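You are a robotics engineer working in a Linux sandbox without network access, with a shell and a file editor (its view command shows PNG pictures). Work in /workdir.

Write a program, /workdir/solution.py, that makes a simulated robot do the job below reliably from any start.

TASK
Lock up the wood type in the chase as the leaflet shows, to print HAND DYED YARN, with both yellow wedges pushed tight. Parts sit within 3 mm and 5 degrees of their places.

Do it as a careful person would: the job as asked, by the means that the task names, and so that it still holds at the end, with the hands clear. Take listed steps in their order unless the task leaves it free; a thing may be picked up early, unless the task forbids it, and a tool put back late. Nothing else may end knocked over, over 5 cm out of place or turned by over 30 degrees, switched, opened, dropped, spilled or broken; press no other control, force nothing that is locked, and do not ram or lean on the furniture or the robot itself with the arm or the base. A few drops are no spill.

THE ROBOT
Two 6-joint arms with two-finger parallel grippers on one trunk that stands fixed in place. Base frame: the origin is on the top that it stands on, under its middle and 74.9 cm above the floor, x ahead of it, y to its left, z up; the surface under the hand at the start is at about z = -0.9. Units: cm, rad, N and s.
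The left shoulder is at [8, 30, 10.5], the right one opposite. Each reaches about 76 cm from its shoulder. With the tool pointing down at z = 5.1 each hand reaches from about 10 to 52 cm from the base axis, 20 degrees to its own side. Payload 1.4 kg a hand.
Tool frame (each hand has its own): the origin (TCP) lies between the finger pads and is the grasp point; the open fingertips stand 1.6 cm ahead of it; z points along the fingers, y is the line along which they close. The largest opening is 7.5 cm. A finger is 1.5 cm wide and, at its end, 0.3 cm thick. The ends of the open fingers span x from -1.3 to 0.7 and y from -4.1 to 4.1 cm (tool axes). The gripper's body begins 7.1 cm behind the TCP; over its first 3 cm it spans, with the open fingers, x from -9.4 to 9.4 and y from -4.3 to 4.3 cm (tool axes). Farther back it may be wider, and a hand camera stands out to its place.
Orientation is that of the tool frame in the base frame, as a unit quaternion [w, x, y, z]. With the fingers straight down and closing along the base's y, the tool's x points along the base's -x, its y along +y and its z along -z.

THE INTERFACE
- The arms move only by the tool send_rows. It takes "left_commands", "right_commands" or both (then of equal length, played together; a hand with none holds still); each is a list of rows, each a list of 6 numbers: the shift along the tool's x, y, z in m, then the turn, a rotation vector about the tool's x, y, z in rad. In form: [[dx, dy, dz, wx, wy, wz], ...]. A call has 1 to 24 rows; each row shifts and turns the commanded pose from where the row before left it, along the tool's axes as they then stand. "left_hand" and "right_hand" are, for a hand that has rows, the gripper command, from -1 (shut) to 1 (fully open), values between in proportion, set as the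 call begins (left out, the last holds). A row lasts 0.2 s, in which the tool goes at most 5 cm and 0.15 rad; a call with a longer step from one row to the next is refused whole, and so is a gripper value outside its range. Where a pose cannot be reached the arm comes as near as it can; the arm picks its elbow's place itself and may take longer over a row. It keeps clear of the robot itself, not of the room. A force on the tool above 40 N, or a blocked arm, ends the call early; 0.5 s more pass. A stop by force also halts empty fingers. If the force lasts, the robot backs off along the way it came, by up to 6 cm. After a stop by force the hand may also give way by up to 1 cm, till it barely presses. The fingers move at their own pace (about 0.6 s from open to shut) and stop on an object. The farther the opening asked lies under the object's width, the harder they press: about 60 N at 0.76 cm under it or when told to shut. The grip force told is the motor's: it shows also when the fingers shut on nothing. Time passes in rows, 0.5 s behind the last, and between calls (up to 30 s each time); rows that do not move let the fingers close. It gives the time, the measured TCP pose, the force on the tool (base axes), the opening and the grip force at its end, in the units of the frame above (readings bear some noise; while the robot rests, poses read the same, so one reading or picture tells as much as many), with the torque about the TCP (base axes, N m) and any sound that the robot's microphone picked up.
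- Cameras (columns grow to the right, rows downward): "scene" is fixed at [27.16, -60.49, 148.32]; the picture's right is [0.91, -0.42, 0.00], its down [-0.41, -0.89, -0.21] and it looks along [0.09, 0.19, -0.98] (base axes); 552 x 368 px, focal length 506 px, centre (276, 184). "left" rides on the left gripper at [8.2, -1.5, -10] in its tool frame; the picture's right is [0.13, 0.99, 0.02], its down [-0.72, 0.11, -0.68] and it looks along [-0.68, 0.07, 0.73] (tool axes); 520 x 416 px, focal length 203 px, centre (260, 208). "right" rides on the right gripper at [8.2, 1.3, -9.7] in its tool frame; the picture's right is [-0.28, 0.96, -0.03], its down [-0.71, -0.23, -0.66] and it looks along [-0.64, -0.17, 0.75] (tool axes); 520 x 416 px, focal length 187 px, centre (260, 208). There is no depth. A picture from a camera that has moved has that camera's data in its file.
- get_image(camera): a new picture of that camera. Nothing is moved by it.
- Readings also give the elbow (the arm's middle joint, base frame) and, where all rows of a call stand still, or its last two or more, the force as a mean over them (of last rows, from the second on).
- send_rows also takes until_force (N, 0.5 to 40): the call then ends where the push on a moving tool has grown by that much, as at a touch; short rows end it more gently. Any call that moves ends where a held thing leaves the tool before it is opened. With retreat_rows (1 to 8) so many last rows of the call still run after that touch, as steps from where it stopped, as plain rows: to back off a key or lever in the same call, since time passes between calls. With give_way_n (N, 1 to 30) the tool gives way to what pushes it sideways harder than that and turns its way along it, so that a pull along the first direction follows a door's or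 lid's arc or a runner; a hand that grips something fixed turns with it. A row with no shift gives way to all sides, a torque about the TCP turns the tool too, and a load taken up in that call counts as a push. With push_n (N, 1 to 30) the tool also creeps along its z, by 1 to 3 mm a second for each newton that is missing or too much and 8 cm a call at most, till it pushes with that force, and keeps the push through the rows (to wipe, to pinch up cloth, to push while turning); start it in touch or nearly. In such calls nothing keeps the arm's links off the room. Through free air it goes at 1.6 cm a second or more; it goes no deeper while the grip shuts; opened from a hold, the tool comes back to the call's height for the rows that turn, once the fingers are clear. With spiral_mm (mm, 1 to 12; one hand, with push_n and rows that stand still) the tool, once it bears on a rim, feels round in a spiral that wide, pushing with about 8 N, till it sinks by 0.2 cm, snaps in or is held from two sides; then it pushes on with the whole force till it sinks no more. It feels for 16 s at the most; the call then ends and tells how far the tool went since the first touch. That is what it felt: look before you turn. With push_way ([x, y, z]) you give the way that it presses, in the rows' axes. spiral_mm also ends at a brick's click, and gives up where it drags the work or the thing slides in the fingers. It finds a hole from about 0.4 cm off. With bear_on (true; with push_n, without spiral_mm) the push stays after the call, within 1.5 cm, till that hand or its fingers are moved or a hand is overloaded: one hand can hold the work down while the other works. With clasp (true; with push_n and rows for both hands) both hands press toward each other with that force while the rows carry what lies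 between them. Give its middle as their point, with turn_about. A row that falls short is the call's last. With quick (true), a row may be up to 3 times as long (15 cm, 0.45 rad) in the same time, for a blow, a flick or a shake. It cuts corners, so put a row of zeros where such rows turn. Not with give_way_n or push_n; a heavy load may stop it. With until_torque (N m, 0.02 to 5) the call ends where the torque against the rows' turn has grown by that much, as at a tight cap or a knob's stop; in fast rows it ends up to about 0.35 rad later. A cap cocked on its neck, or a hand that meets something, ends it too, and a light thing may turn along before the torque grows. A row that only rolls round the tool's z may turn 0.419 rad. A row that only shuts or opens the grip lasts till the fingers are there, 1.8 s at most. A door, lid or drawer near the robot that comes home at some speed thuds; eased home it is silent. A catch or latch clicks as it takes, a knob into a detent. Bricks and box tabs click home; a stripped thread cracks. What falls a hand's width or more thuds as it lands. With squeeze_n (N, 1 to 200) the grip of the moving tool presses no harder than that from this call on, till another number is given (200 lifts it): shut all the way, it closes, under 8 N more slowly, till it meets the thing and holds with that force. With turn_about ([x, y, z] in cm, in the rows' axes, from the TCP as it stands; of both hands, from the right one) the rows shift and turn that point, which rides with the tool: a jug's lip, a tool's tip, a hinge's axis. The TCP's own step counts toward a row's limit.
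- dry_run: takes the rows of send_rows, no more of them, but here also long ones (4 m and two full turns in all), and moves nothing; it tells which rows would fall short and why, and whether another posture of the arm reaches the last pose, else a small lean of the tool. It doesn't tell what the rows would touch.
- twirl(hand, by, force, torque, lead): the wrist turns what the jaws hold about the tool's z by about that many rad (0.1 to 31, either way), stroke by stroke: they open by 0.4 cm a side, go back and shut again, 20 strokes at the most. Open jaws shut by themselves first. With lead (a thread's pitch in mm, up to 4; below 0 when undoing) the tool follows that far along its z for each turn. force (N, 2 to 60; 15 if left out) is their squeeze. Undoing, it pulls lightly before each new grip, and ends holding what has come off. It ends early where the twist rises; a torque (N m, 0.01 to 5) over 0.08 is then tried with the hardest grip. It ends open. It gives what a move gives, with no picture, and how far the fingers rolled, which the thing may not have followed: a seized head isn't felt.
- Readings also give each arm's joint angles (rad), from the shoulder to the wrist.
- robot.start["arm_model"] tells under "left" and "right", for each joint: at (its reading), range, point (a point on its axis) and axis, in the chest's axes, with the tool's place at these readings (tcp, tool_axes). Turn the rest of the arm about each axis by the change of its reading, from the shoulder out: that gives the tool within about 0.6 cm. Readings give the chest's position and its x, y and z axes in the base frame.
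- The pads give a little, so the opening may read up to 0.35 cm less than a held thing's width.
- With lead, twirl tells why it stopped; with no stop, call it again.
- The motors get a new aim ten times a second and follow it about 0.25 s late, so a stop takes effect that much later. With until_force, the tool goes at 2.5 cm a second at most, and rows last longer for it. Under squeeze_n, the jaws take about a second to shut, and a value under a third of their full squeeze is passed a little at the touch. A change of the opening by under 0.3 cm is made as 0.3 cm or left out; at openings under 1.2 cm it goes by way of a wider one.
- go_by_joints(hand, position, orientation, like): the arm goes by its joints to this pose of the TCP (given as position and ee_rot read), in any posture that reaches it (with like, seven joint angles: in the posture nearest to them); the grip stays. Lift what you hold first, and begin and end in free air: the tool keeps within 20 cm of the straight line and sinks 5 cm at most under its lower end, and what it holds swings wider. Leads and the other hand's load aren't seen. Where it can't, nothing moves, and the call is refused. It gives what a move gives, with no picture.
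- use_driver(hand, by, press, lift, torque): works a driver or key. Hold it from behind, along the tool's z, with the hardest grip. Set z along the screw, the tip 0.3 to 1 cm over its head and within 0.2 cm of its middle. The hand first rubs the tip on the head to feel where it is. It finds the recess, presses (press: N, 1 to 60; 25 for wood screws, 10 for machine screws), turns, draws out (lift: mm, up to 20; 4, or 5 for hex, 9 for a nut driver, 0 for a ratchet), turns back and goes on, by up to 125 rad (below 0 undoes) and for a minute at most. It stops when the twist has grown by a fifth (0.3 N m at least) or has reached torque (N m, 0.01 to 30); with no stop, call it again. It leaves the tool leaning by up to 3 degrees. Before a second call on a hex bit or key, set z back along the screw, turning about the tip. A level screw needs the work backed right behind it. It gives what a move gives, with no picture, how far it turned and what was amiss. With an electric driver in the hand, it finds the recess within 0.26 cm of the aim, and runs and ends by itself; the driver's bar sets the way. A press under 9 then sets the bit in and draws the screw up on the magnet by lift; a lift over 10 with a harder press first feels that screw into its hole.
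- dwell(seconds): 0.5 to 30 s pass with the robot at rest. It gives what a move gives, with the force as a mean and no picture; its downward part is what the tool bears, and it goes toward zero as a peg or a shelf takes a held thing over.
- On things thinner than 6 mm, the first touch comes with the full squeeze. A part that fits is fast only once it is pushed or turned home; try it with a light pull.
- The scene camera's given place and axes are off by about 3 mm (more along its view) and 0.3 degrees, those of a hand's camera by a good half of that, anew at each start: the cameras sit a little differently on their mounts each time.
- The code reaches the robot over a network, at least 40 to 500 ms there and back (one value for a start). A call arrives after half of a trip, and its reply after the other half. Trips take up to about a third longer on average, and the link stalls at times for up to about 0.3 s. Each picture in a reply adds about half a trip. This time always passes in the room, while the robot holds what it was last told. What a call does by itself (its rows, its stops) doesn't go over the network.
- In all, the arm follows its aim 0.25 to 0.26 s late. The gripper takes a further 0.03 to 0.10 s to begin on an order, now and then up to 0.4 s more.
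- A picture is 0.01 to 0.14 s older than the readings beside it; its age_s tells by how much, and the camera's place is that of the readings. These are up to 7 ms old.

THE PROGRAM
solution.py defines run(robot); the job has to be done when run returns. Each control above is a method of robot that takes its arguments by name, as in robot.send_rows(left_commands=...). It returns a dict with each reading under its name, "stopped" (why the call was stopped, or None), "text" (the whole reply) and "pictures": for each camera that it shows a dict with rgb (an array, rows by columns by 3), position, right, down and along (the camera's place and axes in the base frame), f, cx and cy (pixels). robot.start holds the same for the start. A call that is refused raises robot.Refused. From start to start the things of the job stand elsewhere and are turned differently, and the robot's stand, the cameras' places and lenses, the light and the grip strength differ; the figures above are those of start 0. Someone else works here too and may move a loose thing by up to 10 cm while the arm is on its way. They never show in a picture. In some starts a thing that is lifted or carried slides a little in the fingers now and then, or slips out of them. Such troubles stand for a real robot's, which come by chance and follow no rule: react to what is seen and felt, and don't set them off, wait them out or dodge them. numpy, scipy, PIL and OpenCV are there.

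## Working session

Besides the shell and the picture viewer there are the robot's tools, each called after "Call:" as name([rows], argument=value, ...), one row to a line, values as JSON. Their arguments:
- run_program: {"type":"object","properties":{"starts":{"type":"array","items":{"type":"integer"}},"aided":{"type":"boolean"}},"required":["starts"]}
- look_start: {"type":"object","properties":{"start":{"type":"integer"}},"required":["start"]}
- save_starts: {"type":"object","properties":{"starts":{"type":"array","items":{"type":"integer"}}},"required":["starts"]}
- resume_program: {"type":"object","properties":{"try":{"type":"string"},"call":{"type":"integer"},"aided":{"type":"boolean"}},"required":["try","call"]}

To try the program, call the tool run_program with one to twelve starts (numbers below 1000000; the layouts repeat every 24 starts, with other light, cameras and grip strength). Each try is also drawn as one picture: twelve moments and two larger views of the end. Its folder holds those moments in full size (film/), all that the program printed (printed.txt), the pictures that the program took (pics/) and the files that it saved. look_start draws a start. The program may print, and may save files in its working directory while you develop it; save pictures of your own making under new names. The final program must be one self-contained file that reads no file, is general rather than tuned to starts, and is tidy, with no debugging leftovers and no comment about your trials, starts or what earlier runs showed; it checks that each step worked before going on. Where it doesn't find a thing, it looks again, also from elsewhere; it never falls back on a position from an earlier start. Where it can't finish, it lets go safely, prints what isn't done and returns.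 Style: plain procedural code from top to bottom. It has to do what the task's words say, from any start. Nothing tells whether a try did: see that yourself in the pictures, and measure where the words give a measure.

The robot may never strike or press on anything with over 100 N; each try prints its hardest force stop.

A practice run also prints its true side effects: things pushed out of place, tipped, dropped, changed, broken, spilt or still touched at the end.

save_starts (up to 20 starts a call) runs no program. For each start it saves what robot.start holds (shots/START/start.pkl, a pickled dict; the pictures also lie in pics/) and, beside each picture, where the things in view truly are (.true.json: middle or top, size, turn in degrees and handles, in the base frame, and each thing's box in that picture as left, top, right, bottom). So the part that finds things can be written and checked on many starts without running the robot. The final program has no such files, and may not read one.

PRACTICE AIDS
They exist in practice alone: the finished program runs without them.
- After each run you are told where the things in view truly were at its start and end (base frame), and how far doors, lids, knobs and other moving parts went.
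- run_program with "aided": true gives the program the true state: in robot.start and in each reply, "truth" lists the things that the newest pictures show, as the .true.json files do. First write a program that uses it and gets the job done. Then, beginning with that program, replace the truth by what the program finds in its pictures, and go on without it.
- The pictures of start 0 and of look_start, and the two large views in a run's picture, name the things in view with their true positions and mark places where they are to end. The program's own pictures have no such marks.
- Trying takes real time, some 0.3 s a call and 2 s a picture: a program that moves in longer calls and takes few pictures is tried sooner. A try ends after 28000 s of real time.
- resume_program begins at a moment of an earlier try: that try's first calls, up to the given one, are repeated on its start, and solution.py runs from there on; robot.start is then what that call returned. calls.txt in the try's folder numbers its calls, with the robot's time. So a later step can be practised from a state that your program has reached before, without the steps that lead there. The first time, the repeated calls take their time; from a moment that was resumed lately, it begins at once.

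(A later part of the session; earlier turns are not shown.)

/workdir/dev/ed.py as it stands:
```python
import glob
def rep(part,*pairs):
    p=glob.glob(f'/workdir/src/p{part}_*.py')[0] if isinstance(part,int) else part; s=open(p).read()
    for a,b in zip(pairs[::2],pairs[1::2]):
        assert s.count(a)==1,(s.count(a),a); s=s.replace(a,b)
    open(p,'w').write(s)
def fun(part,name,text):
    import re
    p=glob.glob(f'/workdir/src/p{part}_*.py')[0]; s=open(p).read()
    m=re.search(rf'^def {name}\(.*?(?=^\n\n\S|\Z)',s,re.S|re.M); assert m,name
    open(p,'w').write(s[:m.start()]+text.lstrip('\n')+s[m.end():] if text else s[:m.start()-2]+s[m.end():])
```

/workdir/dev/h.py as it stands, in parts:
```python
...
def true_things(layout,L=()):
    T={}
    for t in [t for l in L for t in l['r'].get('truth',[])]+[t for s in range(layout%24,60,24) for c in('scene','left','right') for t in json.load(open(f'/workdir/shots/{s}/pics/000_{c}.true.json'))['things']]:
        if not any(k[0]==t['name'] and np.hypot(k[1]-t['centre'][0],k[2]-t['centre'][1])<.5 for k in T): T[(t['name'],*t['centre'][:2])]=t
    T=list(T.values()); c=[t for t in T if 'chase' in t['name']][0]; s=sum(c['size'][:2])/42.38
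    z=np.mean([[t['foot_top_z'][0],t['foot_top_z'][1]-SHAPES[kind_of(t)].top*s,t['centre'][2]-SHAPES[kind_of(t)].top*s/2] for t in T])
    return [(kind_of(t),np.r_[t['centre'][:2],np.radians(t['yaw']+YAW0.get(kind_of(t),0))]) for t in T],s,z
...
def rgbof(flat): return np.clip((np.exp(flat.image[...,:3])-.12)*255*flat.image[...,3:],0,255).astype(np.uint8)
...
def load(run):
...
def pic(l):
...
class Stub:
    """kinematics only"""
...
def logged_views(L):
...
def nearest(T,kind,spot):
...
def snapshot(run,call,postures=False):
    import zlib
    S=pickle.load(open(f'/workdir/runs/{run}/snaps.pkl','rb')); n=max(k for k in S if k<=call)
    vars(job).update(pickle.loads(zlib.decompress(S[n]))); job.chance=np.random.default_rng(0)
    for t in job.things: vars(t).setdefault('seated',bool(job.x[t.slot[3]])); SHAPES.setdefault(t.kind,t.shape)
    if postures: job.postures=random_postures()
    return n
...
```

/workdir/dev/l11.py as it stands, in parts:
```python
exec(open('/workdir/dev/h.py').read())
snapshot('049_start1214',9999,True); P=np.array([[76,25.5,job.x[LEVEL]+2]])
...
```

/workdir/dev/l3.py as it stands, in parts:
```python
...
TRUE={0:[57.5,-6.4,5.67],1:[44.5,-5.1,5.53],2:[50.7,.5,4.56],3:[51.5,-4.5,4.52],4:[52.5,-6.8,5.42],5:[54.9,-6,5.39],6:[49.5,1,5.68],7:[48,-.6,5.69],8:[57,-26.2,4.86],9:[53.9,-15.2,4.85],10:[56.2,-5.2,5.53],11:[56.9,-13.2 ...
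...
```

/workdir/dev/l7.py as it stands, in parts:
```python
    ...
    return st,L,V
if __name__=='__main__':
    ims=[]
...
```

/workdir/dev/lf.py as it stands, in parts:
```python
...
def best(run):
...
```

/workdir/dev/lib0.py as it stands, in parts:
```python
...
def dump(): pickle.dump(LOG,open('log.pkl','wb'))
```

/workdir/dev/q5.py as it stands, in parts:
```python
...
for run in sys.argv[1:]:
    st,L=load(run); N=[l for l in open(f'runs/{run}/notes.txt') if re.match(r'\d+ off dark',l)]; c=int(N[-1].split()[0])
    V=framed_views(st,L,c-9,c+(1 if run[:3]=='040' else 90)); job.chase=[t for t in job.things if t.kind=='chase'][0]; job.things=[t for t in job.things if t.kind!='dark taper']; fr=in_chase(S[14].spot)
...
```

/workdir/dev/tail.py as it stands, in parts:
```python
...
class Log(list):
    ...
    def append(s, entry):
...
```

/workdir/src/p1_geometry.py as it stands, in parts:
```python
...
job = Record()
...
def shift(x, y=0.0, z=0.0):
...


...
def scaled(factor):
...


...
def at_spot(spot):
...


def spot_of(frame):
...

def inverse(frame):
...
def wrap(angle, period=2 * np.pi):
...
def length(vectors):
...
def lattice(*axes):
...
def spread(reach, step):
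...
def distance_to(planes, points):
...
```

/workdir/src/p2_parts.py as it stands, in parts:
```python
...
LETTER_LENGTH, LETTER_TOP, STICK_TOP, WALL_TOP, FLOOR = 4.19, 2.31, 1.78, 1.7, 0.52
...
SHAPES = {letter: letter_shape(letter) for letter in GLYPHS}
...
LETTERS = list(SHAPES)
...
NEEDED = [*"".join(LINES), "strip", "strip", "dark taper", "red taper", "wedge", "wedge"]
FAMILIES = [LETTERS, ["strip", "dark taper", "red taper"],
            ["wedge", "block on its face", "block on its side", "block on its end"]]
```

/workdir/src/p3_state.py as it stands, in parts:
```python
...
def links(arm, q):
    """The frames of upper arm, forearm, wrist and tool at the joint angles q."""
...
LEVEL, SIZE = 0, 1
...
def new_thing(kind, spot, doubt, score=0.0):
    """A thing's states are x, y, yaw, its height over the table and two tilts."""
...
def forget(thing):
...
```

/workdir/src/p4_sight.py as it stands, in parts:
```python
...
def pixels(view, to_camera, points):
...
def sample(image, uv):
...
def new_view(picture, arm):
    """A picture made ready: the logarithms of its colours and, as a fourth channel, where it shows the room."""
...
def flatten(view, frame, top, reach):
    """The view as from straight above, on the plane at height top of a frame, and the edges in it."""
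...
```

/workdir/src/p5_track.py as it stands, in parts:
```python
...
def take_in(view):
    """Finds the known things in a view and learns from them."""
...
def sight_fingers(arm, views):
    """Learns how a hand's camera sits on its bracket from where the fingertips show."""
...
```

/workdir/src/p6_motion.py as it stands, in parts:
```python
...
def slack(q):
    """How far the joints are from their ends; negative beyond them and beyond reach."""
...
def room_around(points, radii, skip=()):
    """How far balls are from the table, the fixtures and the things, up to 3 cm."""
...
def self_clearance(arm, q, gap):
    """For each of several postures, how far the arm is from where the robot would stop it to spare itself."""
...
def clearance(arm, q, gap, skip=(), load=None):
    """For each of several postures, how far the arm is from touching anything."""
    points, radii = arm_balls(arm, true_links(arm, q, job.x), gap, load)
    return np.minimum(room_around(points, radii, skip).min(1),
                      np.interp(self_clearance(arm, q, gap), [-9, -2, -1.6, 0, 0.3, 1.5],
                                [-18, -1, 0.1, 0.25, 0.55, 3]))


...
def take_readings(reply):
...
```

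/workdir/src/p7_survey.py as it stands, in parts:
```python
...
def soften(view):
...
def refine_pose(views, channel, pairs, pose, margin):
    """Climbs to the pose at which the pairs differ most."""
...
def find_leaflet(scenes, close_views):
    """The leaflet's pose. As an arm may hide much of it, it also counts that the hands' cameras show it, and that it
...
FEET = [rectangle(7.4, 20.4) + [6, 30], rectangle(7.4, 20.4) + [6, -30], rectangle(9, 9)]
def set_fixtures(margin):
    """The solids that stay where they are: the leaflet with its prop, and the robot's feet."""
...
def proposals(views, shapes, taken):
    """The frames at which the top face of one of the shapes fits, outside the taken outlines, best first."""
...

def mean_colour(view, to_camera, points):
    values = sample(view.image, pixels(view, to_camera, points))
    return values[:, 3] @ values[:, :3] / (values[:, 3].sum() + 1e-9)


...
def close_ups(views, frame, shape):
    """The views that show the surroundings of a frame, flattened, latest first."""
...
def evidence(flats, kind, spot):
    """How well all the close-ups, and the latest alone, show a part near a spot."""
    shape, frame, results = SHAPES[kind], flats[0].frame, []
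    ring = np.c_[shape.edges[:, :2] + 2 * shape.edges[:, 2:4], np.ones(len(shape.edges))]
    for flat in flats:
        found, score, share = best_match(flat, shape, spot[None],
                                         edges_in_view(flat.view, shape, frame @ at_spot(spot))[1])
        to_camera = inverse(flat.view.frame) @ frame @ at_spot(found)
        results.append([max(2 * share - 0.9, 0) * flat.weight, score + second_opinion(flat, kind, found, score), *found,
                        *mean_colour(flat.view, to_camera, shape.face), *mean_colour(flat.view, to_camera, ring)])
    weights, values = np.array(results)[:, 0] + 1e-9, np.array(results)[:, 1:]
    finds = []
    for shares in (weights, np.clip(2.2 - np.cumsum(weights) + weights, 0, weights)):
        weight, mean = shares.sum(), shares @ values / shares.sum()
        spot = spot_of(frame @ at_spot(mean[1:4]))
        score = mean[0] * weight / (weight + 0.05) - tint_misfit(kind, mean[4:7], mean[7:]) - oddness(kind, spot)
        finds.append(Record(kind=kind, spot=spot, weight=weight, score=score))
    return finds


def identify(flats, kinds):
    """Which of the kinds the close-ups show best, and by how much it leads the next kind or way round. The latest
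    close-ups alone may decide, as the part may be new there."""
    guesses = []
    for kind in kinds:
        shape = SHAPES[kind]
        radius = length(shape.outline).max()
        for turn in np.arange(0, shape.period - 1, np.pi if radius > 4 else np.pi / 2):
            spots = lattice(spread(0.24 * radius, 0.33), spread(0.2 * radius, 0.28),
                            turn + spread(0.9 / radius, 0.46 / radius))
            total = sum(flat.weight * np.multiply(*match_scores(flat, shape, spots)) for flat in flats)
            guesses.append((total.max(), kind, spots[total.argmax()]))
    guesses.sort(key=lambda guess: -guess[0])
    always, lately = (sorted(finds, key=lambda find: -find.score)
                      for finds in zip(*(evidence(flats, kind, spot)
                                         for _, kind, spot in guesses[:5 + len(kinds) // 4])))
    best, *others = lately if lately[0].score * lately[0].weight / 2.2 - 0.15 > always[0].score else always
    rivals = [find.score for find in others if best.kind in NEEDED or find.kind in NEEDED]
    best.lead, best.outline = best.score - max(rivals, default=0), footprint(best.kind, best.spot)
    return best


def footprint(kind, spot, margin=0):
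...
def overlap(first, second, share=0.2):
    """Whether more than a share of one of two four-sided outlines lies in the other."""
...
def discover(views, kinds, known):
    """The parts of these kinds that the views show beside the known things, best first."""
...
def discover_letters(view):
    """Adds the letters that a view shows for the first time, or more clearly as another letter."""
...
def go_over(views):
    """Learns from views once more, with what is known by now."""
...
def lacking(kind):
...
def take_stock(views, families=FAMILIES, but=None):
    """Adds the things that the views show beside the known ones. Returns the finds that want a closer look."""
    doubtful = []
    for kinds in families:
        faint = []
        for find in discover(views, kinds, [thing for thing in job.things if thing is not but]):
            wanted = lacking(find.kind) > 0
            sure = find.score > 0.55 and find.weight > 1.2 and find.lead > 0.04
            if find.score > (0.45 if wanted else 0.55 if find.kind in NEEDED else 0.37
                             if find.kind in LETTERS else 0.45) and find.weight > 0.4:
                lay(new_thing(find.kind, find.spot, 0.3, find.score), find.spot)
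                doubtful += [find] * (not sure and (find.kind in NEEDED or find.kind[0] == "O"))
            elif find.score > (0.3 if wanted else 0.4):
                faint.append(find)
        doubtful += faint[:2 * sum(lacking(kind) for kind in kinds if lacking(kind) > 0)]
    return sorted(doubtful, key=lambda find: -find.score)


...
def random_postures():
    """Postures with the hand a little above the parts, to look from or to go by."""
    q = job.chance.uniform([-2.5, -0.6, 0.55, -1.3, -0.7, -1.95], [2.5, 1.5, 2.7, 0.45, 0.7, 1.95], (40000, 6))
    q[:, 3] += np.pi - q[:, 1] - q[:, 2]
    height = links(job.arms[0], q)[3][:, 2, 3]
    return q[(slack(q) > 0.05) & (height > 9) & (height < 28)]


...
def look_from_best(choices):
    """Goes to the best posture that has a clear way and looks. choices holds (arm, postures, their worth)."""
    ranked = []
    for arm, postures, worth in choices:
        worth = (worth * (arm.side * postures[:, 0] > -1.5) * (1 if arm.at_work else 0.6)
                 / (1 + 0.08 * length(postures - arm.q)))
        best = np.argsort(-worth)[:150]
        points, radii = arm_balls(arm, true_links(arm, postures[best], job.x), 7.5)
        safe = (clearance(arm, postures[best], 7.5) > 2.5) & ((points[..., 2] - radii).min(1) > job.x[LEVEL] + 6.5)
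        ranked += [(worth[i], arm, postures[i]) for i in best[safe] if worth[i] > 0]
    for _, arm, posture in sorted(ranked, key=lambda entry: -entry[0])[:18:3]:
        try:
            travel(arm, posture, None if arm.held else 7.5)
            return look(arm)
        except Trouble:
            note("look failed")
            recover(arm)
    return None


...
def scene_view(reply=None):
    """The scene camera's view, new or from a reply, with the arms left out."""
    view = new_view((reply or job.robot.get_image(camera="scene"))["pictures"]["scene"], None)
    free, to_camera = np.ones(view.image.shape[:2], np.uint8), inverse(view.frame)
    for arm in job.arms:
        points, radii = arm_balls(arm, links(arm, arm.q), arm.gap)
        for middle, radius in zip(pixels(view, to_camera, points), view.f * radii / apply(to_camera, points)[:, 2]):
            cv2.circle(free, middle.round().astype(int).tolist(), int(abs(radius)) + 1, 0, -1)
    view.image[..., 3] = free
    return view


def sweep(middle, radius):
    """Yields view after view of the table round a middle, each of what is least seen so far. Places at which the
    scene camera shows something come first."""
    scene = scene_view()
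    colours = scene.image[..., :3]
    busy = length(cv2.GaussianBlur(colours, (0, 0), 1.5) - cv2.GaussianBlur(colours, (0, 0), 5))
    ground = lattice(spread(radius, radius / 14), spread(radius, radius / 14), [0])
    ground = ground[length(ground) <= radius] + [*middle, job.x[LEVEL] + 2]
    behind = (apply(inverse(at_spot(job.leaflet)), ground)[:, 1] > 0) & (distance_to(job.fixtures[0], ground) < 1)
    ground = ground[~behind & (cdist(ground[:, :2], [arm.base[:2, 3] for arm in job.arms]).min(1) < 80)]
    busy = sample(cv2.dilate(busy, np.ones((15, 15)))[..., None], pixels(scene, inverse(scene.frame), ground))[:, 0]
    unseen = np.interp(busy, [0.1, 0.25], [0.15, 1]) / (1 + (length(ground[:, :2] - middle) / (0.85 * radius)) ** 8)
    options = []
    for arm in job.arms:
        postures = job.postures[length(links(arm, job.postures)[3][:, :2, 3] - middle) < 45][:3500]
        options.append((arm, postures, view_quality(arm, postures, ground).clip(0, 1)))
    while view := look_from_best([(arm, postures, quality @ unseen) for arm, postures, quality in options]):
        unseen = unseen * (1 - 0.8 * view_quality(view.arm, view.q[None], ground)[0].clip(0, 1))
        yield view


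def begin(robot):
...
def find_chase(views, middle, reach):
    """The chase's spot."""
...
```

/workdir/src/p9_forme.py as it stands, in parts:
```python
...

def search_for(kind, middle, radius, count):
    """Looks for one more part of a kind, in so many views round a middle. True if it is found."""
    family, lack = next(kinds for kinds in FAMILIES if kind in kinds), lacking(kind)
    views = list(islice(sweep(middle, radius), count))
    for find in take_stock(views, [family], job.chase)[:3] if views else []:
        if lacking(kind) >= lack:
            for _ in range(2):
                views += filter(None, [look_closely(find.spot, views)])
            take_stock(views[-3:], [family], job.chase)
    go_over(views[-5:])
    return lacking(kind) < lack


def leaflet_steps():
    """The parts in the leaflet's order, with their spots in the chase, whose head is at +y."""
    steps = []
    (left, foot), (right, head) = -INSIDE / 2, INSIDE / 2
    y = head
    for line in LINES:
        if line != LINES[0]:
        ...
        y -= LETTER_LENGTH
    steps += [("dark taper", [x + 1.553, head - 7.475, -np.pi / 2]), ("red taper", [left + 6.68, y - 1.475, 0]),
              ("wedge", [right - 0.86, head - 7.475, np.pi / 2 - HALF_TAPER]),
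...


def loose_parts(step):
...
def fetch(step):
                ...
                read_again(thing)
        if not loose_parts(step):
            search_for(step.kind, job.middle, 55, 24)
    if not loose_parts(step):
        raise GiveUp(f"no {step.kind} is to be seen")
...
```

```bash
cd /workdir; cat > /tmp/e.py <<'E'
exec(open('dev/ed.py').read())
rep('src/p6_motion.py',
'''    return np.minimum(room_around(points, radii, skip).min(1),
                      np.interp(self_clearance(arm, q, gap), [-9, -2, -1.6, 0, 0.3, 1.5],
                                [-18, -1, 0.1, 0.25, 0.55, 3]))
''','''    room = room_around(points, radii, skip)
    room[:, :3] += 2 * np.maximum(room[:, :3] - 0.6, 0)  # near the shoulder the arm strays less from its aim
    return np.minimum(room.min(1), np.interp(self_clearance(arm, q, gap), [-9, -2, -1.6, 0, 0.3, 1.5],
                                             [-18, -1, 0.1, 0.25, 0.55, 3]))
''')
rep('src/p7_survey.py',
'''def mean_colour(view, to_camera, points):
    values = sample(view.image, pixels(view, to_camera, points))
    return values[:, 3] @ values[:, :3] / (values[:, 3].sum() + 1e-9)
''','''def mean_colour(view, to_camera, points, unshaded=False):
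    values = sample(view.image, pixels(view, to_camera, points))
    weights = values[:, 3] * np.exp(3 * unshaded * values[:, 0])
    return weights @ values[:, :3] / (weights.sum() + 1e-9)
''',
'''                        *mean_colour(flat.view, to_camera, shape.face), *mean_colour(flat.view, to_camera, ring)])
''','''                        *mean_colour(flat.view, to_camera, shape.face),
                        *mean_colour(flat.view, to_camera, ring, kind == "dark taper")])
''',
'''    best.lead, best.outline = best.score - max(rivals, default=0), footprint(best.kind, best.spot)
''','''    best.lead, best.outline = best.score - max(rivals, default=0), footprint(best.kind, best.spot)
    best.others = others
''',
'''        for find in discover(views, kinds, [thing for thing in job.things if thing is not but]):
            wanted''','''        finds = discover(views, kinds, [thing for thing in job.things if thing is not but])
        for find in sorted(finds, key=lambda find: -find.score - ("taper" in find.kind) * 2 * min(find.lead, 0.1)):
            if "taper" in find.kind and lacking(find.kind) <= 0:  # the two tapers may look alike
                for other in find.others[::-1]:
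                    if "taper" in other.kind and lacking(other.kind) > 0 and other.score > max(find.score - 0.15, 0.5):
                        find.kind, find.spot = other.kind, other.spot
            wanted''',
'''    q = job.chance.uniform([-2.5, -0.6, 0.55, -1.3, -0.7, -1.95], [2.5, 1.5, 2.7, 0.45, 0.7, 1.95], (40000, 6))
    q[:, 3] += np.pi - q[:, 1] - q[:, 2]
    height = links(job.arms[0], q)[3][:, 2, 3]
    return q[(slack(q) > 0.05) & (height > 9) & (height < 28)]
''','''    q = job.chance.uniform([-2.5, -0.6, 0.55, -1.3, -0.7, -1.95], [2.5, 1.5, 2.7, 0.45, 0.7, 1.95], (100000, 6))
    q[:, 3] += np.pi - q[:, 1] - q[:, 2]
    q = q[slack(q) > 0.05]
    hands = links(job.arms[0], q)[3][:, :3, 3]
    far = length(hands[:, :2] - job.arms[0].base[:2, 3]) > 60
    return q[(hands[:, 2] > 9) & (hands[:, 2] < 28) & (far | (job.chance.random(len(q)) < 0.4))]
''',
'''np.argsort(-worth)[:150]''','''np.argsort(-worth)[:400]''',
'''middle) < 45][:3500]''','''middle) < 45][:4000]''')
rep('src/p9_forme.py',
'''def search_for(kind, middle, radius, count):
    """Looks for one more part of a kind, in so many views round a middle. True if it is found."""
''','''def search_for(kind, middle, radius, count, in_chase_too=True):
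    """Looks for one more part of a kind, in so many views round a middle. True if it is found."""
''',
'''    views = list(islice(sweep(middle, radius), count))
    for find in take_stock(views, [family], job.chase)[:3] if views else []:''','''    views, but = list(islice(sweep(middle, radius), count)), job.chase if in_chase_too else None
    for find in take_stock(views, [family], but)[:3] if views else []:''',
'''take_stock(views[-3:], [family], job.chase)''','''take_stock(views[-3:], [family], but)''',
'''        if not loose_parts(step):
            search_for(step.kind, job.middle, 55, 24)
''','''        if not loose_parts(step):
            search_for(step.kind, job.middle, 55, 24, step.fetches > 0)
''')
E
python /tmp/e.py; cat > dev/l12.py <<'E'
# replay of a logged survey with the present code
exec(open('/workdir/dev/h.py').read())
import re
def replay(run,verbose=False):
    st,L=load(run); counts=[int(m) for m in re.findall(r'^\d+ stock (\d+)',open(f'runs/{run}/notes.txt').read(),re.M)]
    if not counts: return
    s=int(run.split('start')[1]); T,size,z=true_things(s,[dict(r=st)]+[l for l in L[:45] if 'r' in l]); begin(Stub(st))
    scenes, close_views = [soften(scene_view(st))], [soften(arm.lens) for arm in job.arms]
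    for l in L:
        if l['name']=='get_image': scenes.append(soften(scene_view(dict(pictures=dict(scene=pic(l)))))); break
        if 'r' in l: take_readings(l['r'])
    job.leaflet = find_leaflet(scenes, close_views); set_fixtures(2); front = (at_spot(job.leaflet) @ shift(0, -23))[:2, 3]
    c0=find_chase(scenes, front, 20); job.middle=c0[:2]; trip=logged_views(L); views=[]
    for view in islice(trip,20): views.append(view); discover_letters(view)
    for arm in job.arms: sight_fingers(arm, [arm.lens] + [view for view in views if view.arm is arm])
    go_over(views); soft = [soften(view) for view in views]; l0=job.leaflet
    job.leaflet = refine_pose(soft + scenes, 2, leaflet_pairs, job.leaflet, 0.4); set_fixtures(0.5)
    job.chase = new_thing("chase", find_chase(soft + scenes, front, 20), 0.3); c1=job.x[job.chase.slot[:3]].copy(); job.middle=c1[:2]; out=[]
    for n in counts:
        for view in islice(trip,n-len(views)): take_in(view); views.append(view)
        for thing in job.things:
            if thing is not job.chase: forget(thing)
        D=take_stock(views); found=[(t.kind,job.x[t.slot[:3]].copy(),t.score) for t in job.things]; go_over(views[-20:])
        wrong=[f'{k}@{sp[:2].round()}:{sc:.2f}' for k,sp,sc in found if k in NEEDED and k!='wedge' and (k!='red taper' or any(a==k for a,_ in T)) and (lambda r:r[0]!=k or length(r[1][:2])>3.5 or abs(r[1][2])>15)(nearest(T,k,sp))]
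        out.append(f"[{n}: {' '.join(k for k in set(NEEDED) if lacking(k)>0)}{' WRONG '+' '.join(wrong) if wrong else ''} d{len(D)}]")
        if verbose: print(n,[(f.kind, f.spot[:2].round(), round(f.score, 2), round(f.weight, 1), round(f.lead, 2)) for f in D])
    print(run,'leaf',job.leaflet-l0,'chase',nearest(T,'chase',c0)[1].round(1),(c1-job.x[job.chase.slot[:3]]),*out,flush=True); return views,T
if __name__=='__main__':
    np.set_printoptions(legacy='1.25')
    for run in sys.argv[1:]: replay(run,'V' in os.environ)
E
(python dev/l12.py 049_start85 049_start1200 > v/o1.txt 2>&1 &) ; V=1 python dev/l12.py 049_start84; sleep 60; cat v/o1.txt
```

```text
Traceback (most recent call last):
  File "/workdir/dev/l12.py", line 30, in <module>
    for run in sys.argv[1:]: replay(run,'V' in os.environ)
                             ~~~~~~^^^^^^^^^^^^^^^^^^^^^^^
  File "/workdir/dev/l12.py", line 14, in replay
    for view in islice(trip,20): views.append(view); discover_letters(view)
                                                     ~~~~~~~~~~~~~~~~^^^^^^
  File "/workdir/src/p7_survey.py", line 264, in discover_letters
    for find in discover([view], LETTERS, sure):
                ~~~~~~~~^^^^^^^^^^^^^^^^^^^^^^^
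  File "/workdir/src/p7_survey.py", line 245, in discover
    frames = proposals(views, [SHAPES[kind] for kind in kinds], taken)
  File "/workdir/src/p7_survey.py", line 112, in proposals
    field, frame = mosaic(views, top)
                   ~~~~~~^^^^^^^^^^^^
  File "/workdir/src/p7_survey.py", line 95, in mosaic
    nadirs = np.round(apply(inverse(table_frame()), np.array([view.frame[:3, 3] for view in views]))[:, :2]).astype(int)
                                                              ~~~~~~~~~~^^^^^^^
TypeError: 'NoneType' object is not subscriptableTraceback (most recent call last):
  File "/workdir/dev/l12.py", line 30, in <module>
    for run in sys.argv[1:]: replay(run,'V' in os.environ)
                             ~~~~~~^^^^^^^^^^^^^^^^^^^^^^^
  File "/workdir/dev/l12.py", line 14, in replay
    for view in islice(trip,20): views.append(view); discover_letters(view)
                                                     ~~~~~~~~~~~~~~~~^^^^^^
  File "/workdir/src/p7_survey.py", line 264, in discover_letters
    for find in discover([view], LETTERS, sure):
                ~~~~~~~~^^^^^^^^^^^^^^^^^^^^^^^
  File "/workdir/src/p7_survey.py", line 245, in discover
    frames = proposals(views, [SHAPES[kind] for kind in kinds], taken)
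  File "/workdir/src/p7_survey.py", line 112, in proposals
    field, frame = mosaic(views, top)
                   ~~~~~~^^^^^^^^^^^^
  File "/workdir/src/p7_survey.py", line 95, in mosaic
    nadirs = np.round(apply(inverse(table_frame()), np.array([view.frame[:3, 3] for view in views]))[:, :2]).astype(int)
                                                              ~~~~~~~~~~^^^^^^^
TypeError: 'NoneType' object is not subscriptable
```

```bash
cd /workdir; cat > /tmp/e.py <<'E'
exec(open('dev/ed.py').read())
rep('src/p9_forme.py',
'''        if not loose_parts(step):
            search_for(step.kind, job.middle, 55, 24, step.fetches > 0)
''','''        if not loose_parts(step):
            for thing in job.things:
                if "taper" in step.kind and "taper" in thing.kind and not thing.seated:
                    forget(thing)
            search_for(step.kind, job.middle, 55, 24, step.fetches > 0)
''')
E
python /tmp/e.py; sed -n 102,124p src/p3*.py; sed -i 's/for view in islice(trip,20): views.append(view); discover/for view in islice(trip,20): take_in(view); views.append(view); discover/' dev/l12.py; (python dev/l12.py 049_start85 049_start1200 > v/o1.txt 2>&1 &) ; time V=1 python dev/l12.py 049_start84; sleep 60; cat v/o1.txt
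```

```text
def new_thing(kind, spot, doubt, score=0.0):
    """A thing's states are x, y, yaw, its height over the table and two tilts."""
    thing = Record(kind=kind, shape=SHAPES[kind], holder=None, grip=None, score=score, trust=score, misses=0,
                   seen=-1, empty_grips=0, poor_holds=0, seated=False, certain=False)
    thing.slot = new_states([*spot, 0, 0, 0], [doubt, doubt, 0.15, 0, 0, 0])
    job.things.append(thing)
    return thing


def reset_doubt(thing, doubts):
    job.cov[thing.slot] = job.cov[:, thing.slot] = 0
    job.cov[thing.slot, thing.slot] = np.square(doubts)


def loosen(thing, distance, angle):
    job.cov[thing.slot[:3], thing.slot[:3]] += np.square([distance, distance, angle])


def forget(thing):
    reset_doubt(thing, np.zeros(6))
    job.things = [other for other in job.things if other is not thing]


20 [('D', array([68., 54.]), 0.57, 0.3, 0.01), ('O of size 0.92', array([25., 26.]), 0.52, 6.0, 0.03), ('strip', array([69., 34.]), 0.49, 2.4, 0.21), ('A', array([33., 16.]), 0.49, 5.3, 0.12), ('H', array([49.,  3.]), 0.48, 5.4, 0.09), ('A', array([32., 36.]), 0.47, 3.9, 0.13), ('N', array([61., 65.]), 0.46, 0.2, 0.06), ('Y', array([25.,  4.]), 0.46, 4.8, 0.1), ('N', array([36., -1.]), 0.46, 1.9, 0.07), ('R', array([18., 23.]), 0.41, 4.5, 0.09), ('strip', array([-7., 31.]), 0.41, 0.6, 0.16)]
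36 [('D', array([52., 48.]), 0.55, 6.4, 0.05), ('D', array([25., 26.]), 0.53, 9.1, 0.02), ('A', array([33., 16.]), 0.51, 7.1, 0.15), ('A', array([32., 36.]), 0.5, 4.2, 0.13), ('N', array([36., -1.]), 0.47, 2.2, 0.06), ('H', array([49.,  4.]), 0.47, 5.0, 0.09), ('Y', array([25.,  4.]), 0.46, 4.3, 0.11), ('R', array([18., 23.]), 0.45, 5.7, 0.12), ('strip', array([-7., 31.]), 0.41, 0.6, 0.14), ('dark taper', array([69., 35.]), 0.41, 4.6, 0.02)]
52 [('D', array([25., 26.]), 0.55, 6.8, 0.03), ('Y', array([25.,  4.]), 0.54, 5.9, 0.15), ('D', array([52., 48.]), 0.54, 7.4, 0.04), ('H', array([49.,  3.]), 0.51, 6.8, 0.12), ('A', array([33., 16.]), 0.51, 6.9, 0.14), ('A', array([32., 36.]), 0.5, 5.7, 0.12), ('N', array([37., -1.]), 0.49, 6.1, 0.08), ('R', array([18., 23.]), 0.46, 5.1, 0.12), ('strip', array([-8., 31.]), 0.43, 1.2, 0.15), ('strip', array([-5., 38.]), 0.34, 0.8, 0.02)]
64 [('D', array([25., 26.]), 0.54, 7.4, 0.04), ('A', array([33., 16.]), 0.52, 8.2, 0.15), ('H', array([49.,  4.]), 0.5, 6.2, 0.11), ('N', array([36., -1.]), 0.49, 7.3, 0.06), ('A', array([32., 36.]), 0.49, 4.8, 0.14), ('R', array([18., 23.]), 0.44, 7.2, 0.09), ('strip', array([18., 30.]), 0.4, 3.3, 0.14), ('strip', array([22., 16.]), 0.39, 6.4, 0.08)]
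74 [('D', array([25., 26.]), 0.55, 7.9, 0.03), ('A', array([33., 16.]), 0.52, 7.7, 0.15), ('H', array([49.,  3.]), 0.51, 6.9, 0.1), ('N', array([36., -1.]), 0.49, 8.3, 0.06), ('A', array([32., 37.]), 0.49, 4.8, 0.12), ('R', array([18., 23.]), 0.43, 6.1, 0.09), ('strip', array([18., 30.]), 0.41, 3.5, 0.16), ('dark taper', array([69., 35.]), 0.4, 5.0, 0.03)]
049_start84 leaf [ 1.15 -0.05  0.02  0.01] chase [-0.3  1.5 -2.3] [-0.54  1.26 -0.01] [20: D red taper R N d11] [36: strip d10] [52: strip d10] [64: strip R d8] [74: strip R d8]
049_start85 leaf [ 0.85  0.7  -0.02 -0.02] chase [-0.  -1.   1.3] [ 0.06 -0.17  0.01] [20: E d6] [36:  d2] [44:  d2] [54:  d1]
real	4m30.984s
user	4m26.339s
sys	0m1.768s
```

```bash
cd /workdir; cat v/o1.txt | tail -1; grep -n "least_score\|\.trust" src/*.py | cut -c1-170; cat src/p8_carry.py | sed -n '/^def take_up/,/^def deliver/p' | head -150
```

```text
049_start85 leaf [ 0.85  0.7  -0.02 -0.02] chase [-0.  -1.   1.3] [ 0.06 -0.17  0.01] [20: E d6] [36:  d2] [44:  d2] [54:  d1]
src/p5_track.py:55:def least_score(kind):
src/p5_track.py:79:        if score > least_score(thing.kind) + 0.1 * extra or share < 0.6:
src/p5_track.py:84:    if (score < least_score(thing.kind) + 0.2 * extra * (share < 0.6)
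src/p9_forme.py:289:    parts = sorted(loose_parts(step), key=lambda thing: -thing.trust)
def take_up(arm, thing, hold):
    width, planned = grip_widths(thing, hold), thing_frame(thing) @ hold
    gaps = np.minimum(width + np.array([3, 2.2, 1.5]), 7.4)
    costs = strain(arm, thing, np.array([planned] * 3), gaps + [0.8, 0.6, 0]) + [0, 0.2, 0.6]
    travel(arm, reachable(arm, shift(0, 0, HOVER) @ planned), gaps[costs.argmin()])
    for height in (2.2, 0):
        view = look(arm)
        if height and thing.seen < job.looks - 1:
            job.failed.append(planned)
            thing.misses = 9
            raise Trouble(f"the {thing.kind} is not where it was")
        if height and thing.kind in LETTERS and not thing.certain and contradicts(read_letter(thing, [view]), thing):
            read_again(thing)
            raise Trouble(f"the {thing.kind} looks like another letter")
        tool = thing_frame(thing) @ hold
        if length((tool - planned)[:3, 3]) > 1.2 or length((tool - planned)[:3, 1]) > 0.2:
            raise Trouble(f"the {thing.kind} has moved")
        descend(arm, shift(0, 0, height) @ tool, 0.2)
    send(arm, [arm.aim] * 5, 0, squeeze_n=35)
    note("grip", thing.kind, float(width), arm.gap)
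    lean, height = abs(hold[2, 1]), thing.shape.top * job.x[SIZE]
    on_other_face = upright_kind(thing) == "strip" and lean < 0.25 and -0.26 < arm.gap - height < 0.1 + lean
    if not (on_other_face or -0.55 < arm.gap - width < 0.35 + 2 * lean):
        job.failed.append(planned)
        thing.empty_grips += arm.gap < 0.4
        set_gap(arm, max(arm.gap, width) + 1)
        loosen(thing, 0.7, 0.2)
        raise Trouble(f"the fingers have missed the {thing.kind}")
    reached = inverse(thing_frame(thing)) @ tool_frame(arm)
    closing = unit(hold[:3, 1] * [1, 1, 0])
    settled = hold @ spin(1, np.arcsin(hold[:3, 0] @ reached[:3, 2]))
    settled[:3, 3] = reached[:3, 3] - closing * (closing @ (reached - hold)[:3, 3])
    arm.held, thing.holder, thing.grip = thing, arm, inverse(settled)
    if on_other_face:
        thing.kind, thing.grip = STRIP_ON_SIDE if thing.kind == "strip" else "strip", thing.grip @ spin(2, np.pi / 2)
        thing.shape = SHAPES[thing.kind]
    job.x[thing.slot] = 0
    reset_doubt(thing, np.zeros(6))
    rise(arm, HOVER)


def lay(thing, spot):
    """Counts a part as lying at a spot, on the table or seated on the chase's floor."""
    thing.seated = (abs(spot_of(inverse(shape_frame(job.chase)) @ at_spot(spot))[:2]) < INSIDE / 2).all()
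    job.x[thing.slot] = [*spot, FLOOR * job.x[SIZE] * thing.seated, 0, 0]
    thing.shape = DARK_IN_CHASE if thing.seated and thing.kind == "dark taper" else SHAPES[thing.kind]


def let_go(thing):
    lay(thing, spot_of(thing_frame(thing)))
    reset_doubt(thing, [0.3, 0.3, 0.3 / length(thing.shape.outline).max(), 0, 0, 0])
    thing.holder.held = thing.holder = None


def set_down(thing, way_down, in_place):
    """Sets a held part down, by its place or on the table. way_down gives the part's frames for a hold."""
    arm = thing.holder

    def tools(height=None):
        frames = way_down(hold_of(thing))
        if height is not None:
            frames[:, 2, 3] = frames[-1, 2, 3] + height
        return frames @ hold_of(thing)

    travel(arm, reachable(arm, tools(HOVER)[0]))
    clarity = 0
    for _ in range(2):
        clarity = max(clarity, check_hold(look(arm), thing))
        descend(arm, tools(2.9)[0], 0.15)
    if in_place and clarity < 0.29 and thing.poor_holds < 2:
        thing.poor_holds += 1
        raise Trouble(f"the {thing.kind} sits badly in the fingers")
    if in_place and max(other.seen for other in forme()) < job.looks - 2:
        job.chase.misses = 9
        raise Trouble("the chase does not show")
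    first, *rest = tools()
    descend(arm, first, 0.2 if in_place else None, 0.45 if in_place else 1.6)
    for tool in rest:
        descend(arm, tool, None, 0.75 if in_place else 2.2)
    send(arm, [arm.q] * 2)
    turned = thing_frame(thing)[2, 2] < 0.8
    set_gap(arm, max(arm.gap, grip_widths(thing, hold_of(thing)))
            + (release_room(thing) if in_place else 0.6 if turned else 1.5))
    let_go(thing)
    if turned:
        glide(arm, shift(*(-2.5 * tool_frame(arm)[:2, 2]), 0.4) @ tool_frame(arm), 0.5)
    rise(arm, HOVER)


def deliver(step, thing):
```

```bash
cd /workdir; cat > /tmp/e.py <<'E'
exec(open('dev/ed.py').read())
rep('src/p5_track.py',
'''def least_score(kind):
    return 0.4 if kind in LETTERS or kind == "chase" else 0.33
''','''def least_score(thing):
    if thing.kind in LETTERS:
        return np.clip(0.75 * thing.trust, 0.33, 0.4)
    return 0.4 if thing.kind == "chase" else 0.33
''','score > least_score(thing.kind)','score > least_score(thing)','score < least_score(thing.kind)','score < least_score(thing)')
rep('src/p7_survey.py',
'''            spots = lattice(spread(0.24 * radius, 0.33), spread(0.2 * radius, 0.28),
                            turn + spread(0.9 / radius, 0.46 / radius))
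''','''            wide = 1.5 if radius > 4 else 1
            spots = lattice(spread(0.24 * radius * wide, 0.33 * wide), spread(0.2 * radius, 0.28),
                            turn + spread(0.9 / radius * wide, 0.46 / radius))
''',
'''            if find.score > (0.45 if wanted else 0.55 if find.kind in NEEDED else 0.37
                             if find.kind in LETTERS else 0.45) and find.weight > 0.4:
''','''            if wanted:
                well_read = find.kind in LETTERS and len(views) > 22 and find.weight > 3 and find.lead > 0.05
                enough = 0.38 if well_read else 0.45
            else:
                enough = 0.55 if find.kind in NEEDED else 0.37 if find.kind in LETTERS else 0.45
            if find.score > enough and find.weight > 0.4:
''')
E
python /tmp/e.py; sed -n 92,96p src/p1*.py; cat v/o1.txt | tail -1; python - <<'E'
import cv2,numpy as np,os
S=[d for d in sorted((d for d in os.listdir('shots') if d.isdigit()),key=int) if int(d)>=1200]
ims=[]
for s in S:
    im=cv2.resize(cv2.imread(f'shots/{s}/pics/000_scene.png'),(228,152),interpolation=cv2.INTER_AREA); cv2.putText(im,s,(2,14),0,.5,(0,255,255)); ims.append(im)
cv2.imwrite('v/a.png',np.vstack([np.hstack(ims[i:i+8]) for i in range(0,40,8)]))
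E
(python dev/l12.py 049_start84 049_start1214 049_start1204 049_start1213 > v/o2.txt 2>&1 &); (python dev/l12.py 049_start86 049_start1454 024_start55 024_start53 024_start57 023_start35 022_start30 022_start39 > v/o3.txt 2>&1 &)
```

```text
def spread(reach, step):
    count = int(np.ceil(reach / step))
    return np.arange(-count, count + 1) * step


049_start85 leaf [ 0.85  0.7  -0.02 -0.02] chase [-0.  -1.   1.3] [ 0.06 -0.17  0.01] [20: E d6] [36:  d2] [44:  d2] [54:  d1]
```

View /workdir/v/a.png

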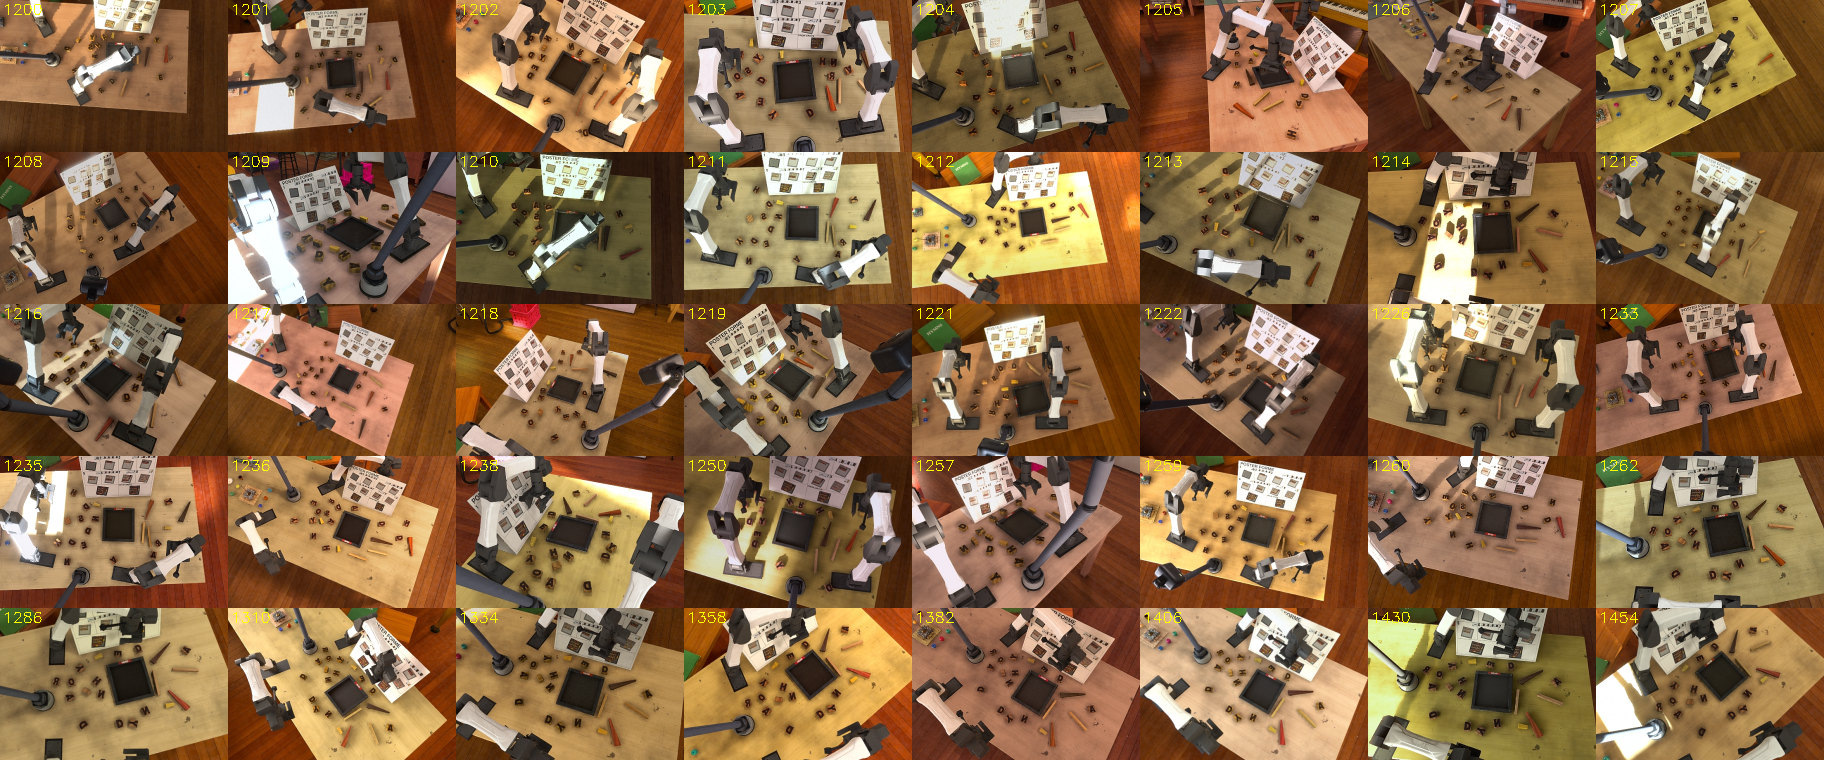

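```bash
cd /workdir; cat > dev/l13.py <<'E'
exec(open('/workdir/dev/l3.py').read().split('def masked')[0])
done=set(); R=[]
for f in sorted(glob.glob('runs/0[1-9]*/notes.txt'))[::-1]:
    run=f.split('/')[1]; s=int(run.split('start')[1])
    if s in done or ' stock ' not in open(f).read(): continue
    done.add(s); g=open(f'runs/{run}/log.pkl','rb'); st=pickle.load(g)
    if isinstance(st,tuple): st,L=st
    else: L=[pickle.load(g) for _ in range(9)]
    begin(Stub(st)); scenes, close_views = [soften(scene_view(st))], [soften(arm.lens) for arm in job.arms]
    for l in L:
        if l['name']=='get_image': scenes.append(soften(scene_view(dict(pictures=dict(scene=pic(l)))))); break
        if 'r' in l: take_readings(l['r'])
    p=find_leaflet(scenes, close_views); c=find_chase(scenes,(at_spot(p) @ shift(0, -23))[:2, 3],20); t=[sp for k,sp in true_things(s)[0] if k=='chase'][0]
    R.append([s,length(p[:2]-TRUE[s%24][:2]),length((c-t)[:2]),abs(wrap(c[2]-t[2]))])
R=np.array(R); print(len(R)); [print(R[np.argsort(-R[:,k])[:4]]) for k in (1,2,3)]
E
python dev/l13.py; cat v/o1.txt v/o2.txt v/o3.txt
```

```text
049_start85 leaf [ 0.85  0.7  -0.02 -0.02] chase [-0.  -1.   1.3] [ 0.06 -0.17  0.01] [20: E d6] [36:  d2] [44:  d2] [54:  d1]
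049_start1200 leaf [ 0.4   0.6  -0.02  0.01] chase [ 0.6 -0.3 -0.4] [ 0.28  1.07 -0.15] [20:  d2] [30:  d0] [36:  d1] [42:  d0] [48:  d0]Traceback (most recent call last):
  File "/workdir/dev/l13.py", line 6, in <module>
    done.add(s); g=open(f'runs/{run}/log.pkl','rb'); st=pickle.load(g)
                   ~~~~^^^^^^^^^^^^^^^^^^^^^^^^^^^^
FileNotFoundError: [Errno 2] No such file or directory: 'runs/020_start12/log.pkl'
```

```bash
cd /workdir; sed -i "s/if s in done or /if s in done or not os.path.exists(f'runs\/{run}\/log.pkl') or /" dev/l13.py; python dev/l13.py; cat v/o2.txt v/o3.txt
```

```text
61
[[65.    1.45  0.65  0.  ]
 [72.    1.22  3.06  0.01]
 [35.    1.05  0.96  0.  ]
 [39.    1.03  0.21  1.58]]
[[  72.      1.22    3.06    0.01]
 [1204.      0.9     2.61    0.02]
 [  84.      0.71    1.56    0.04]
 [  52.      0.76    1.22    0.  ]]
[[39.    1.03  0.21  1.58]
 [15.    0.79  0.76  0.07]
 [84.    0.71  1.56  0.04]
 [53.    0.54  0.36  0.02]]
049_start84 leaf [ 1.15 -0.05  0.02  0.01] chase [-0.3  1.5 -2.3] [-0.53  1.27 -0.01] [20: red taper D N R d11] [36: strip d9] [52: strip d9] [64: strip d8] [74: strip d8]
049_start86 leaf [0.4  0.1  0.02 0.02] chase [-0.   0.6 -0.4] [-0.27  0.24 -0.01] [20: A d2] [30: A d1] [38: A d1] [44:  d2] [46:  d1]
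049_start1454 leaf [1.2  0.05 0.01 0.04] chase [-0.7  0.1 -0.2] [-0.34  0.01  0.  ] [20: strip d4] [34: strip d2]
Traceback (most recent call last):
  File "/workdir/dev/l12.py", line 30, in <module>
    for run in sys.argv[1:]: replay(run,'V' in os.environ)
                             ~~~~~~^^^^^^^^^^^^^^^^^^^^^^^
  File "/workdir/dev/l12.py", line 7, in replay
    s=int(run.split('start')[1]); T,size,z=true_things(s,[dict(r=st)]+[l for l in L[:45] if 'r' in l]); begin(Stub(st))
                                           ~~~~~~~~~~~^^^^^^^^^^^^^^^^^^^^^^^^^^^^^^^^^^^^^^^^^^^^^^^^
  File "<string>", line 14, in true_things
KeyError: 'type leaflet'
```

```bash
cd /workdir; pkill -f l12.py; sed -i "s/T=list(T.values()); c=/T=[t for t in T.values() if 'leaflet' not in t['name']]; c=/" dev/h.py; mkdir -p cache/sv; cat > dev/l14.py <<'E'
# caches the surveys' registered views
exec(open('/workdir/dev/l3.py').read().split('def masked')[0])
import zlib
def one(run):
  try:
    S=pickle.load(open(f'runs/{run}/snaps.pkl','rb')); n=min(S); del S; g=open(f'runs/{run}/log.pkl','rb'); st=pickle.load(g); L=[pickle.load(g) for _ in range(n)]; snapshot(run,n); V=[]
    for t in job.things: vars(t).setdefault('trust',.6)
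    for v in logged_views(L): take_in(v); V.append(dict(arm=v.arm.name,f=v.f,rgb=cv2.imencode('.png',v.rgb)[1],centre=v.centre,frame=v.frame,gap=v.gap,q=v.q))
    s=int(run.split('start')[1]); pickle.dump((run,n,job.x,V,true_things(s)[0]),open(f'cache/sv/{s}.pkl','wb'))
  except Exception as e: print(run,repr(e)[:80],flush=True)
done={}
for f in sorted(glob.glob('runs/0[1-9]*/snaps.pkl')):
    run=f.split('/')[1]
    if os.path.exists(f'runs/{run}/log.pkl') and ' stock ' in open(f'runs/{run}/notes.txt').read() and run!='049_start1200': done[run.split('start')[1]]=run
Pool(2).map(one,[r for s,r in done.items() if not os.path.exists(f'cache/sv/{s}.pkl')],1)
E
time python dev/l14.py; ls cache/sv | wc -l
```

```text
020_start0 EOFError('Ran out of input')
020_start1 EOFError('Ran out of input')
020_start10 EOFError('Ran out of input')
018_start11 EOFError('Ran out of input')
020_start2 EOFError('Ran out of input')
018_start3 EOFError('Ran out of input')
020_start4 EOFError('Ran out of input')
020_start6 EOFError('Ran out of input')
020_start7 EOFError('Ran out of input')
018_start8 EOFError('Ran out of input')
019_start12 EOFError('Ran out of input')
018_start9 EOFError('Ran out of input')
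020_start13 EOFError('Ran out of input')
020_start15 EOFError('Ran out of input')
44
real	1m25.557s
user	2m36.123s
sys	0m3.533s
```

```bash
cd /workdir; cat > dev/sv.py <<'E'
exec(open('/workdir/dev/l3.py').read().split('def masked')[0])
np.set_printoptions(legacy='1.25')
def cached(s):
    run,n,x,D,T=pickle.load(open(f'/workdir/cache/sv/{s}.pkl','rb')); snapshot(run,n); job.x=x; V=[]
    for d in D:
        a=job.arms[d['arm']=='right']; a.gap=d['gap']; v=new_view(dict(f=d['f'],rgb=cv2.imdecode(d['rgb'],1),cx=d['centre'][0]+.5,cy=d['centre'][1]+.5),a); v.frame=d['frame']; v.q=d['q']; V.append(v)
    A=np.array([(job.x[t.slot[:2]],nearest(T,t.kind,job.x[t.slot[:3]])[1][:2]) for t in job.things if t.kind in NEEDED and length(nearest(T,t.kind,job.x[t.slot[:3]])[1][:2])<3])
    fit=np.linalg.lstsq(np.c_[A[:,0],np.ones(len(A))],A[:,1],rcond=None)[0]
    T=[(k,sp+np.r_[np.r_[sp[:2],1]@fit,0]) for k,sp in T]
    T+=[(t.kind,job.x[t.slot[:3]]) for t in job.things if t.kind in NEEDED and sum(k==t.kind for k,_ in T)<NEEDED.count(t.kind) and length(nearest(T,t.kind,job.x[t.slot[:3]])[1][:2])>2]
    return V,T
E
cat > dev/l15.py <<'E'
exec(open('/workdir/dev/sv.py').read())
ims=[]
for s in (84,1454):
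    V,T=cached(s); job.things=[t for t in job.things if t.kind in LETTERS or t.kind=='chase']; kinds=FAMILIES[1]
    taken = [footprint(thing.kind, job.x[thing.slot[:3]]) for thing in job.things] + FEET
    frames = proposals(V, [SHAPES[kind] for kind in kinds], taken)
    frames = [near for near in frames[distance_to(job.fixtures[0], frames[:, :3, 3]) > -0.5] if not any(overlap(footprint(kinds[0], spot_of(near)), other) for other in taken)]
    for k,sp in T:
        if k!='strip': continue
        exact=shift(0,0,job.x[LEVEL])@at_spot(sp)@scaled(job.x[SIZE])
        for i,f in [(-1,exact)]+list(enumerate(frames)):
            d=spot_of(inverse(exact)@f); d[2]=wrap(d[2],np.pi)
            if abs(d[0])<8 and abs(d[1])<3:
                flats=close_ups(V,f,SHAPES['strip']); b=identify(flats,kinds); print(s,i,d,[(o.kind[0],round(o.score,2),spot_of(inverse(exact)@at_spot(o.spot))) for o in [b]+b.others[:2]])
                if i<0: ims.append(np.hstack(([cv2.resize(rgbof(flatten(fl.view,fl.frame,STICK_TOP,[11,5])),None,fx=2,fy=2,interpolation=cv2.INTER_CUBIC) for fl in flats]*7)[:7]))
cv2.imwrite('v/a.png',np.vstack(ims)[...,::-1])
E
python dev/l15.py
```

```text
84 -1 [0. 0. 0.] [('s', 0.52, array([ 0.06, -0.13, -0.01])), ('d', 0.39, array([-0.59,  0.85, -2.99])), ('d', 0.36, array([-1.23,  2.  ,  0.02]))]
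84 3 [ 0.06  1.93 -0.02] [('d', 0.41, array([ 0.57,  0.8 , -2.99])), ('d', 0.35, array([-1.07,  2.02, -0.01])), ('s', 0.29, array([0.34, 0.57, 2.97]))]
84 15 [-5.46  0.05 -0.05] [('s', 0.36, array([-3.  , -0.08, -0.01])), ('d', 0.32, array([-2.26,  0.95, -2.99])), ('r', 0.15, array([-2.82,  0.19,  2.96]))]
84 -1 [0. 0. 0.] [('s', 0.6, array([0.03, 0.04, 0.  ])), ('r', 0.42, array([0.07, 0.96, 3.14])), ('d', 0.39, array([-1.08, -0.94,  0.16]))]
84 2 [ 0.14  0.03 -0.  ] [('s', 0.62, array([0.05, 0.07, 3.14])), ('d', 0.35, array([ 0.29, -0.93,  0.16])), ('d', 0.34, array([ 1.18, -1.67, -3.01]))]
1454 -1 [-0.  0.  0.] [('s', 0.52, array([-0.07,  0.  , -0.  ])), ('d', 0.52, array([ 0.86,  0.9 , -2.98])), ('r', 0.43, array([-0.05,  0.97, -0.17]))]
1454 3 [0.03 1.3  0.03] [('d', 0.52, array([ 1.06,  3.15, -2.91])), ('s', 0.51, array([-0.05,  0.01, -0.  ])), ('r', 0.49, array([0.03, 2.12, 3.13]))]
1454 -1 [0. 0. 0.] [('s', 0.54, array([ 0.02, -0.03,  0.  ])), ('r', 0.43, array([-0.02, -0.36, -0.14])), ('r', 0.43, array([0.03, 0.87, 3.13]))]
1454 2 [-0.   -0.02  0.01] [('s', 0.55, array([ 0.03, -0.03, -3.13])), ('r', 0.44, array([-0.03, -0.38, -0.12])), ('r', 0.42, array([0.02, 0.88, 3.12]))]
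```

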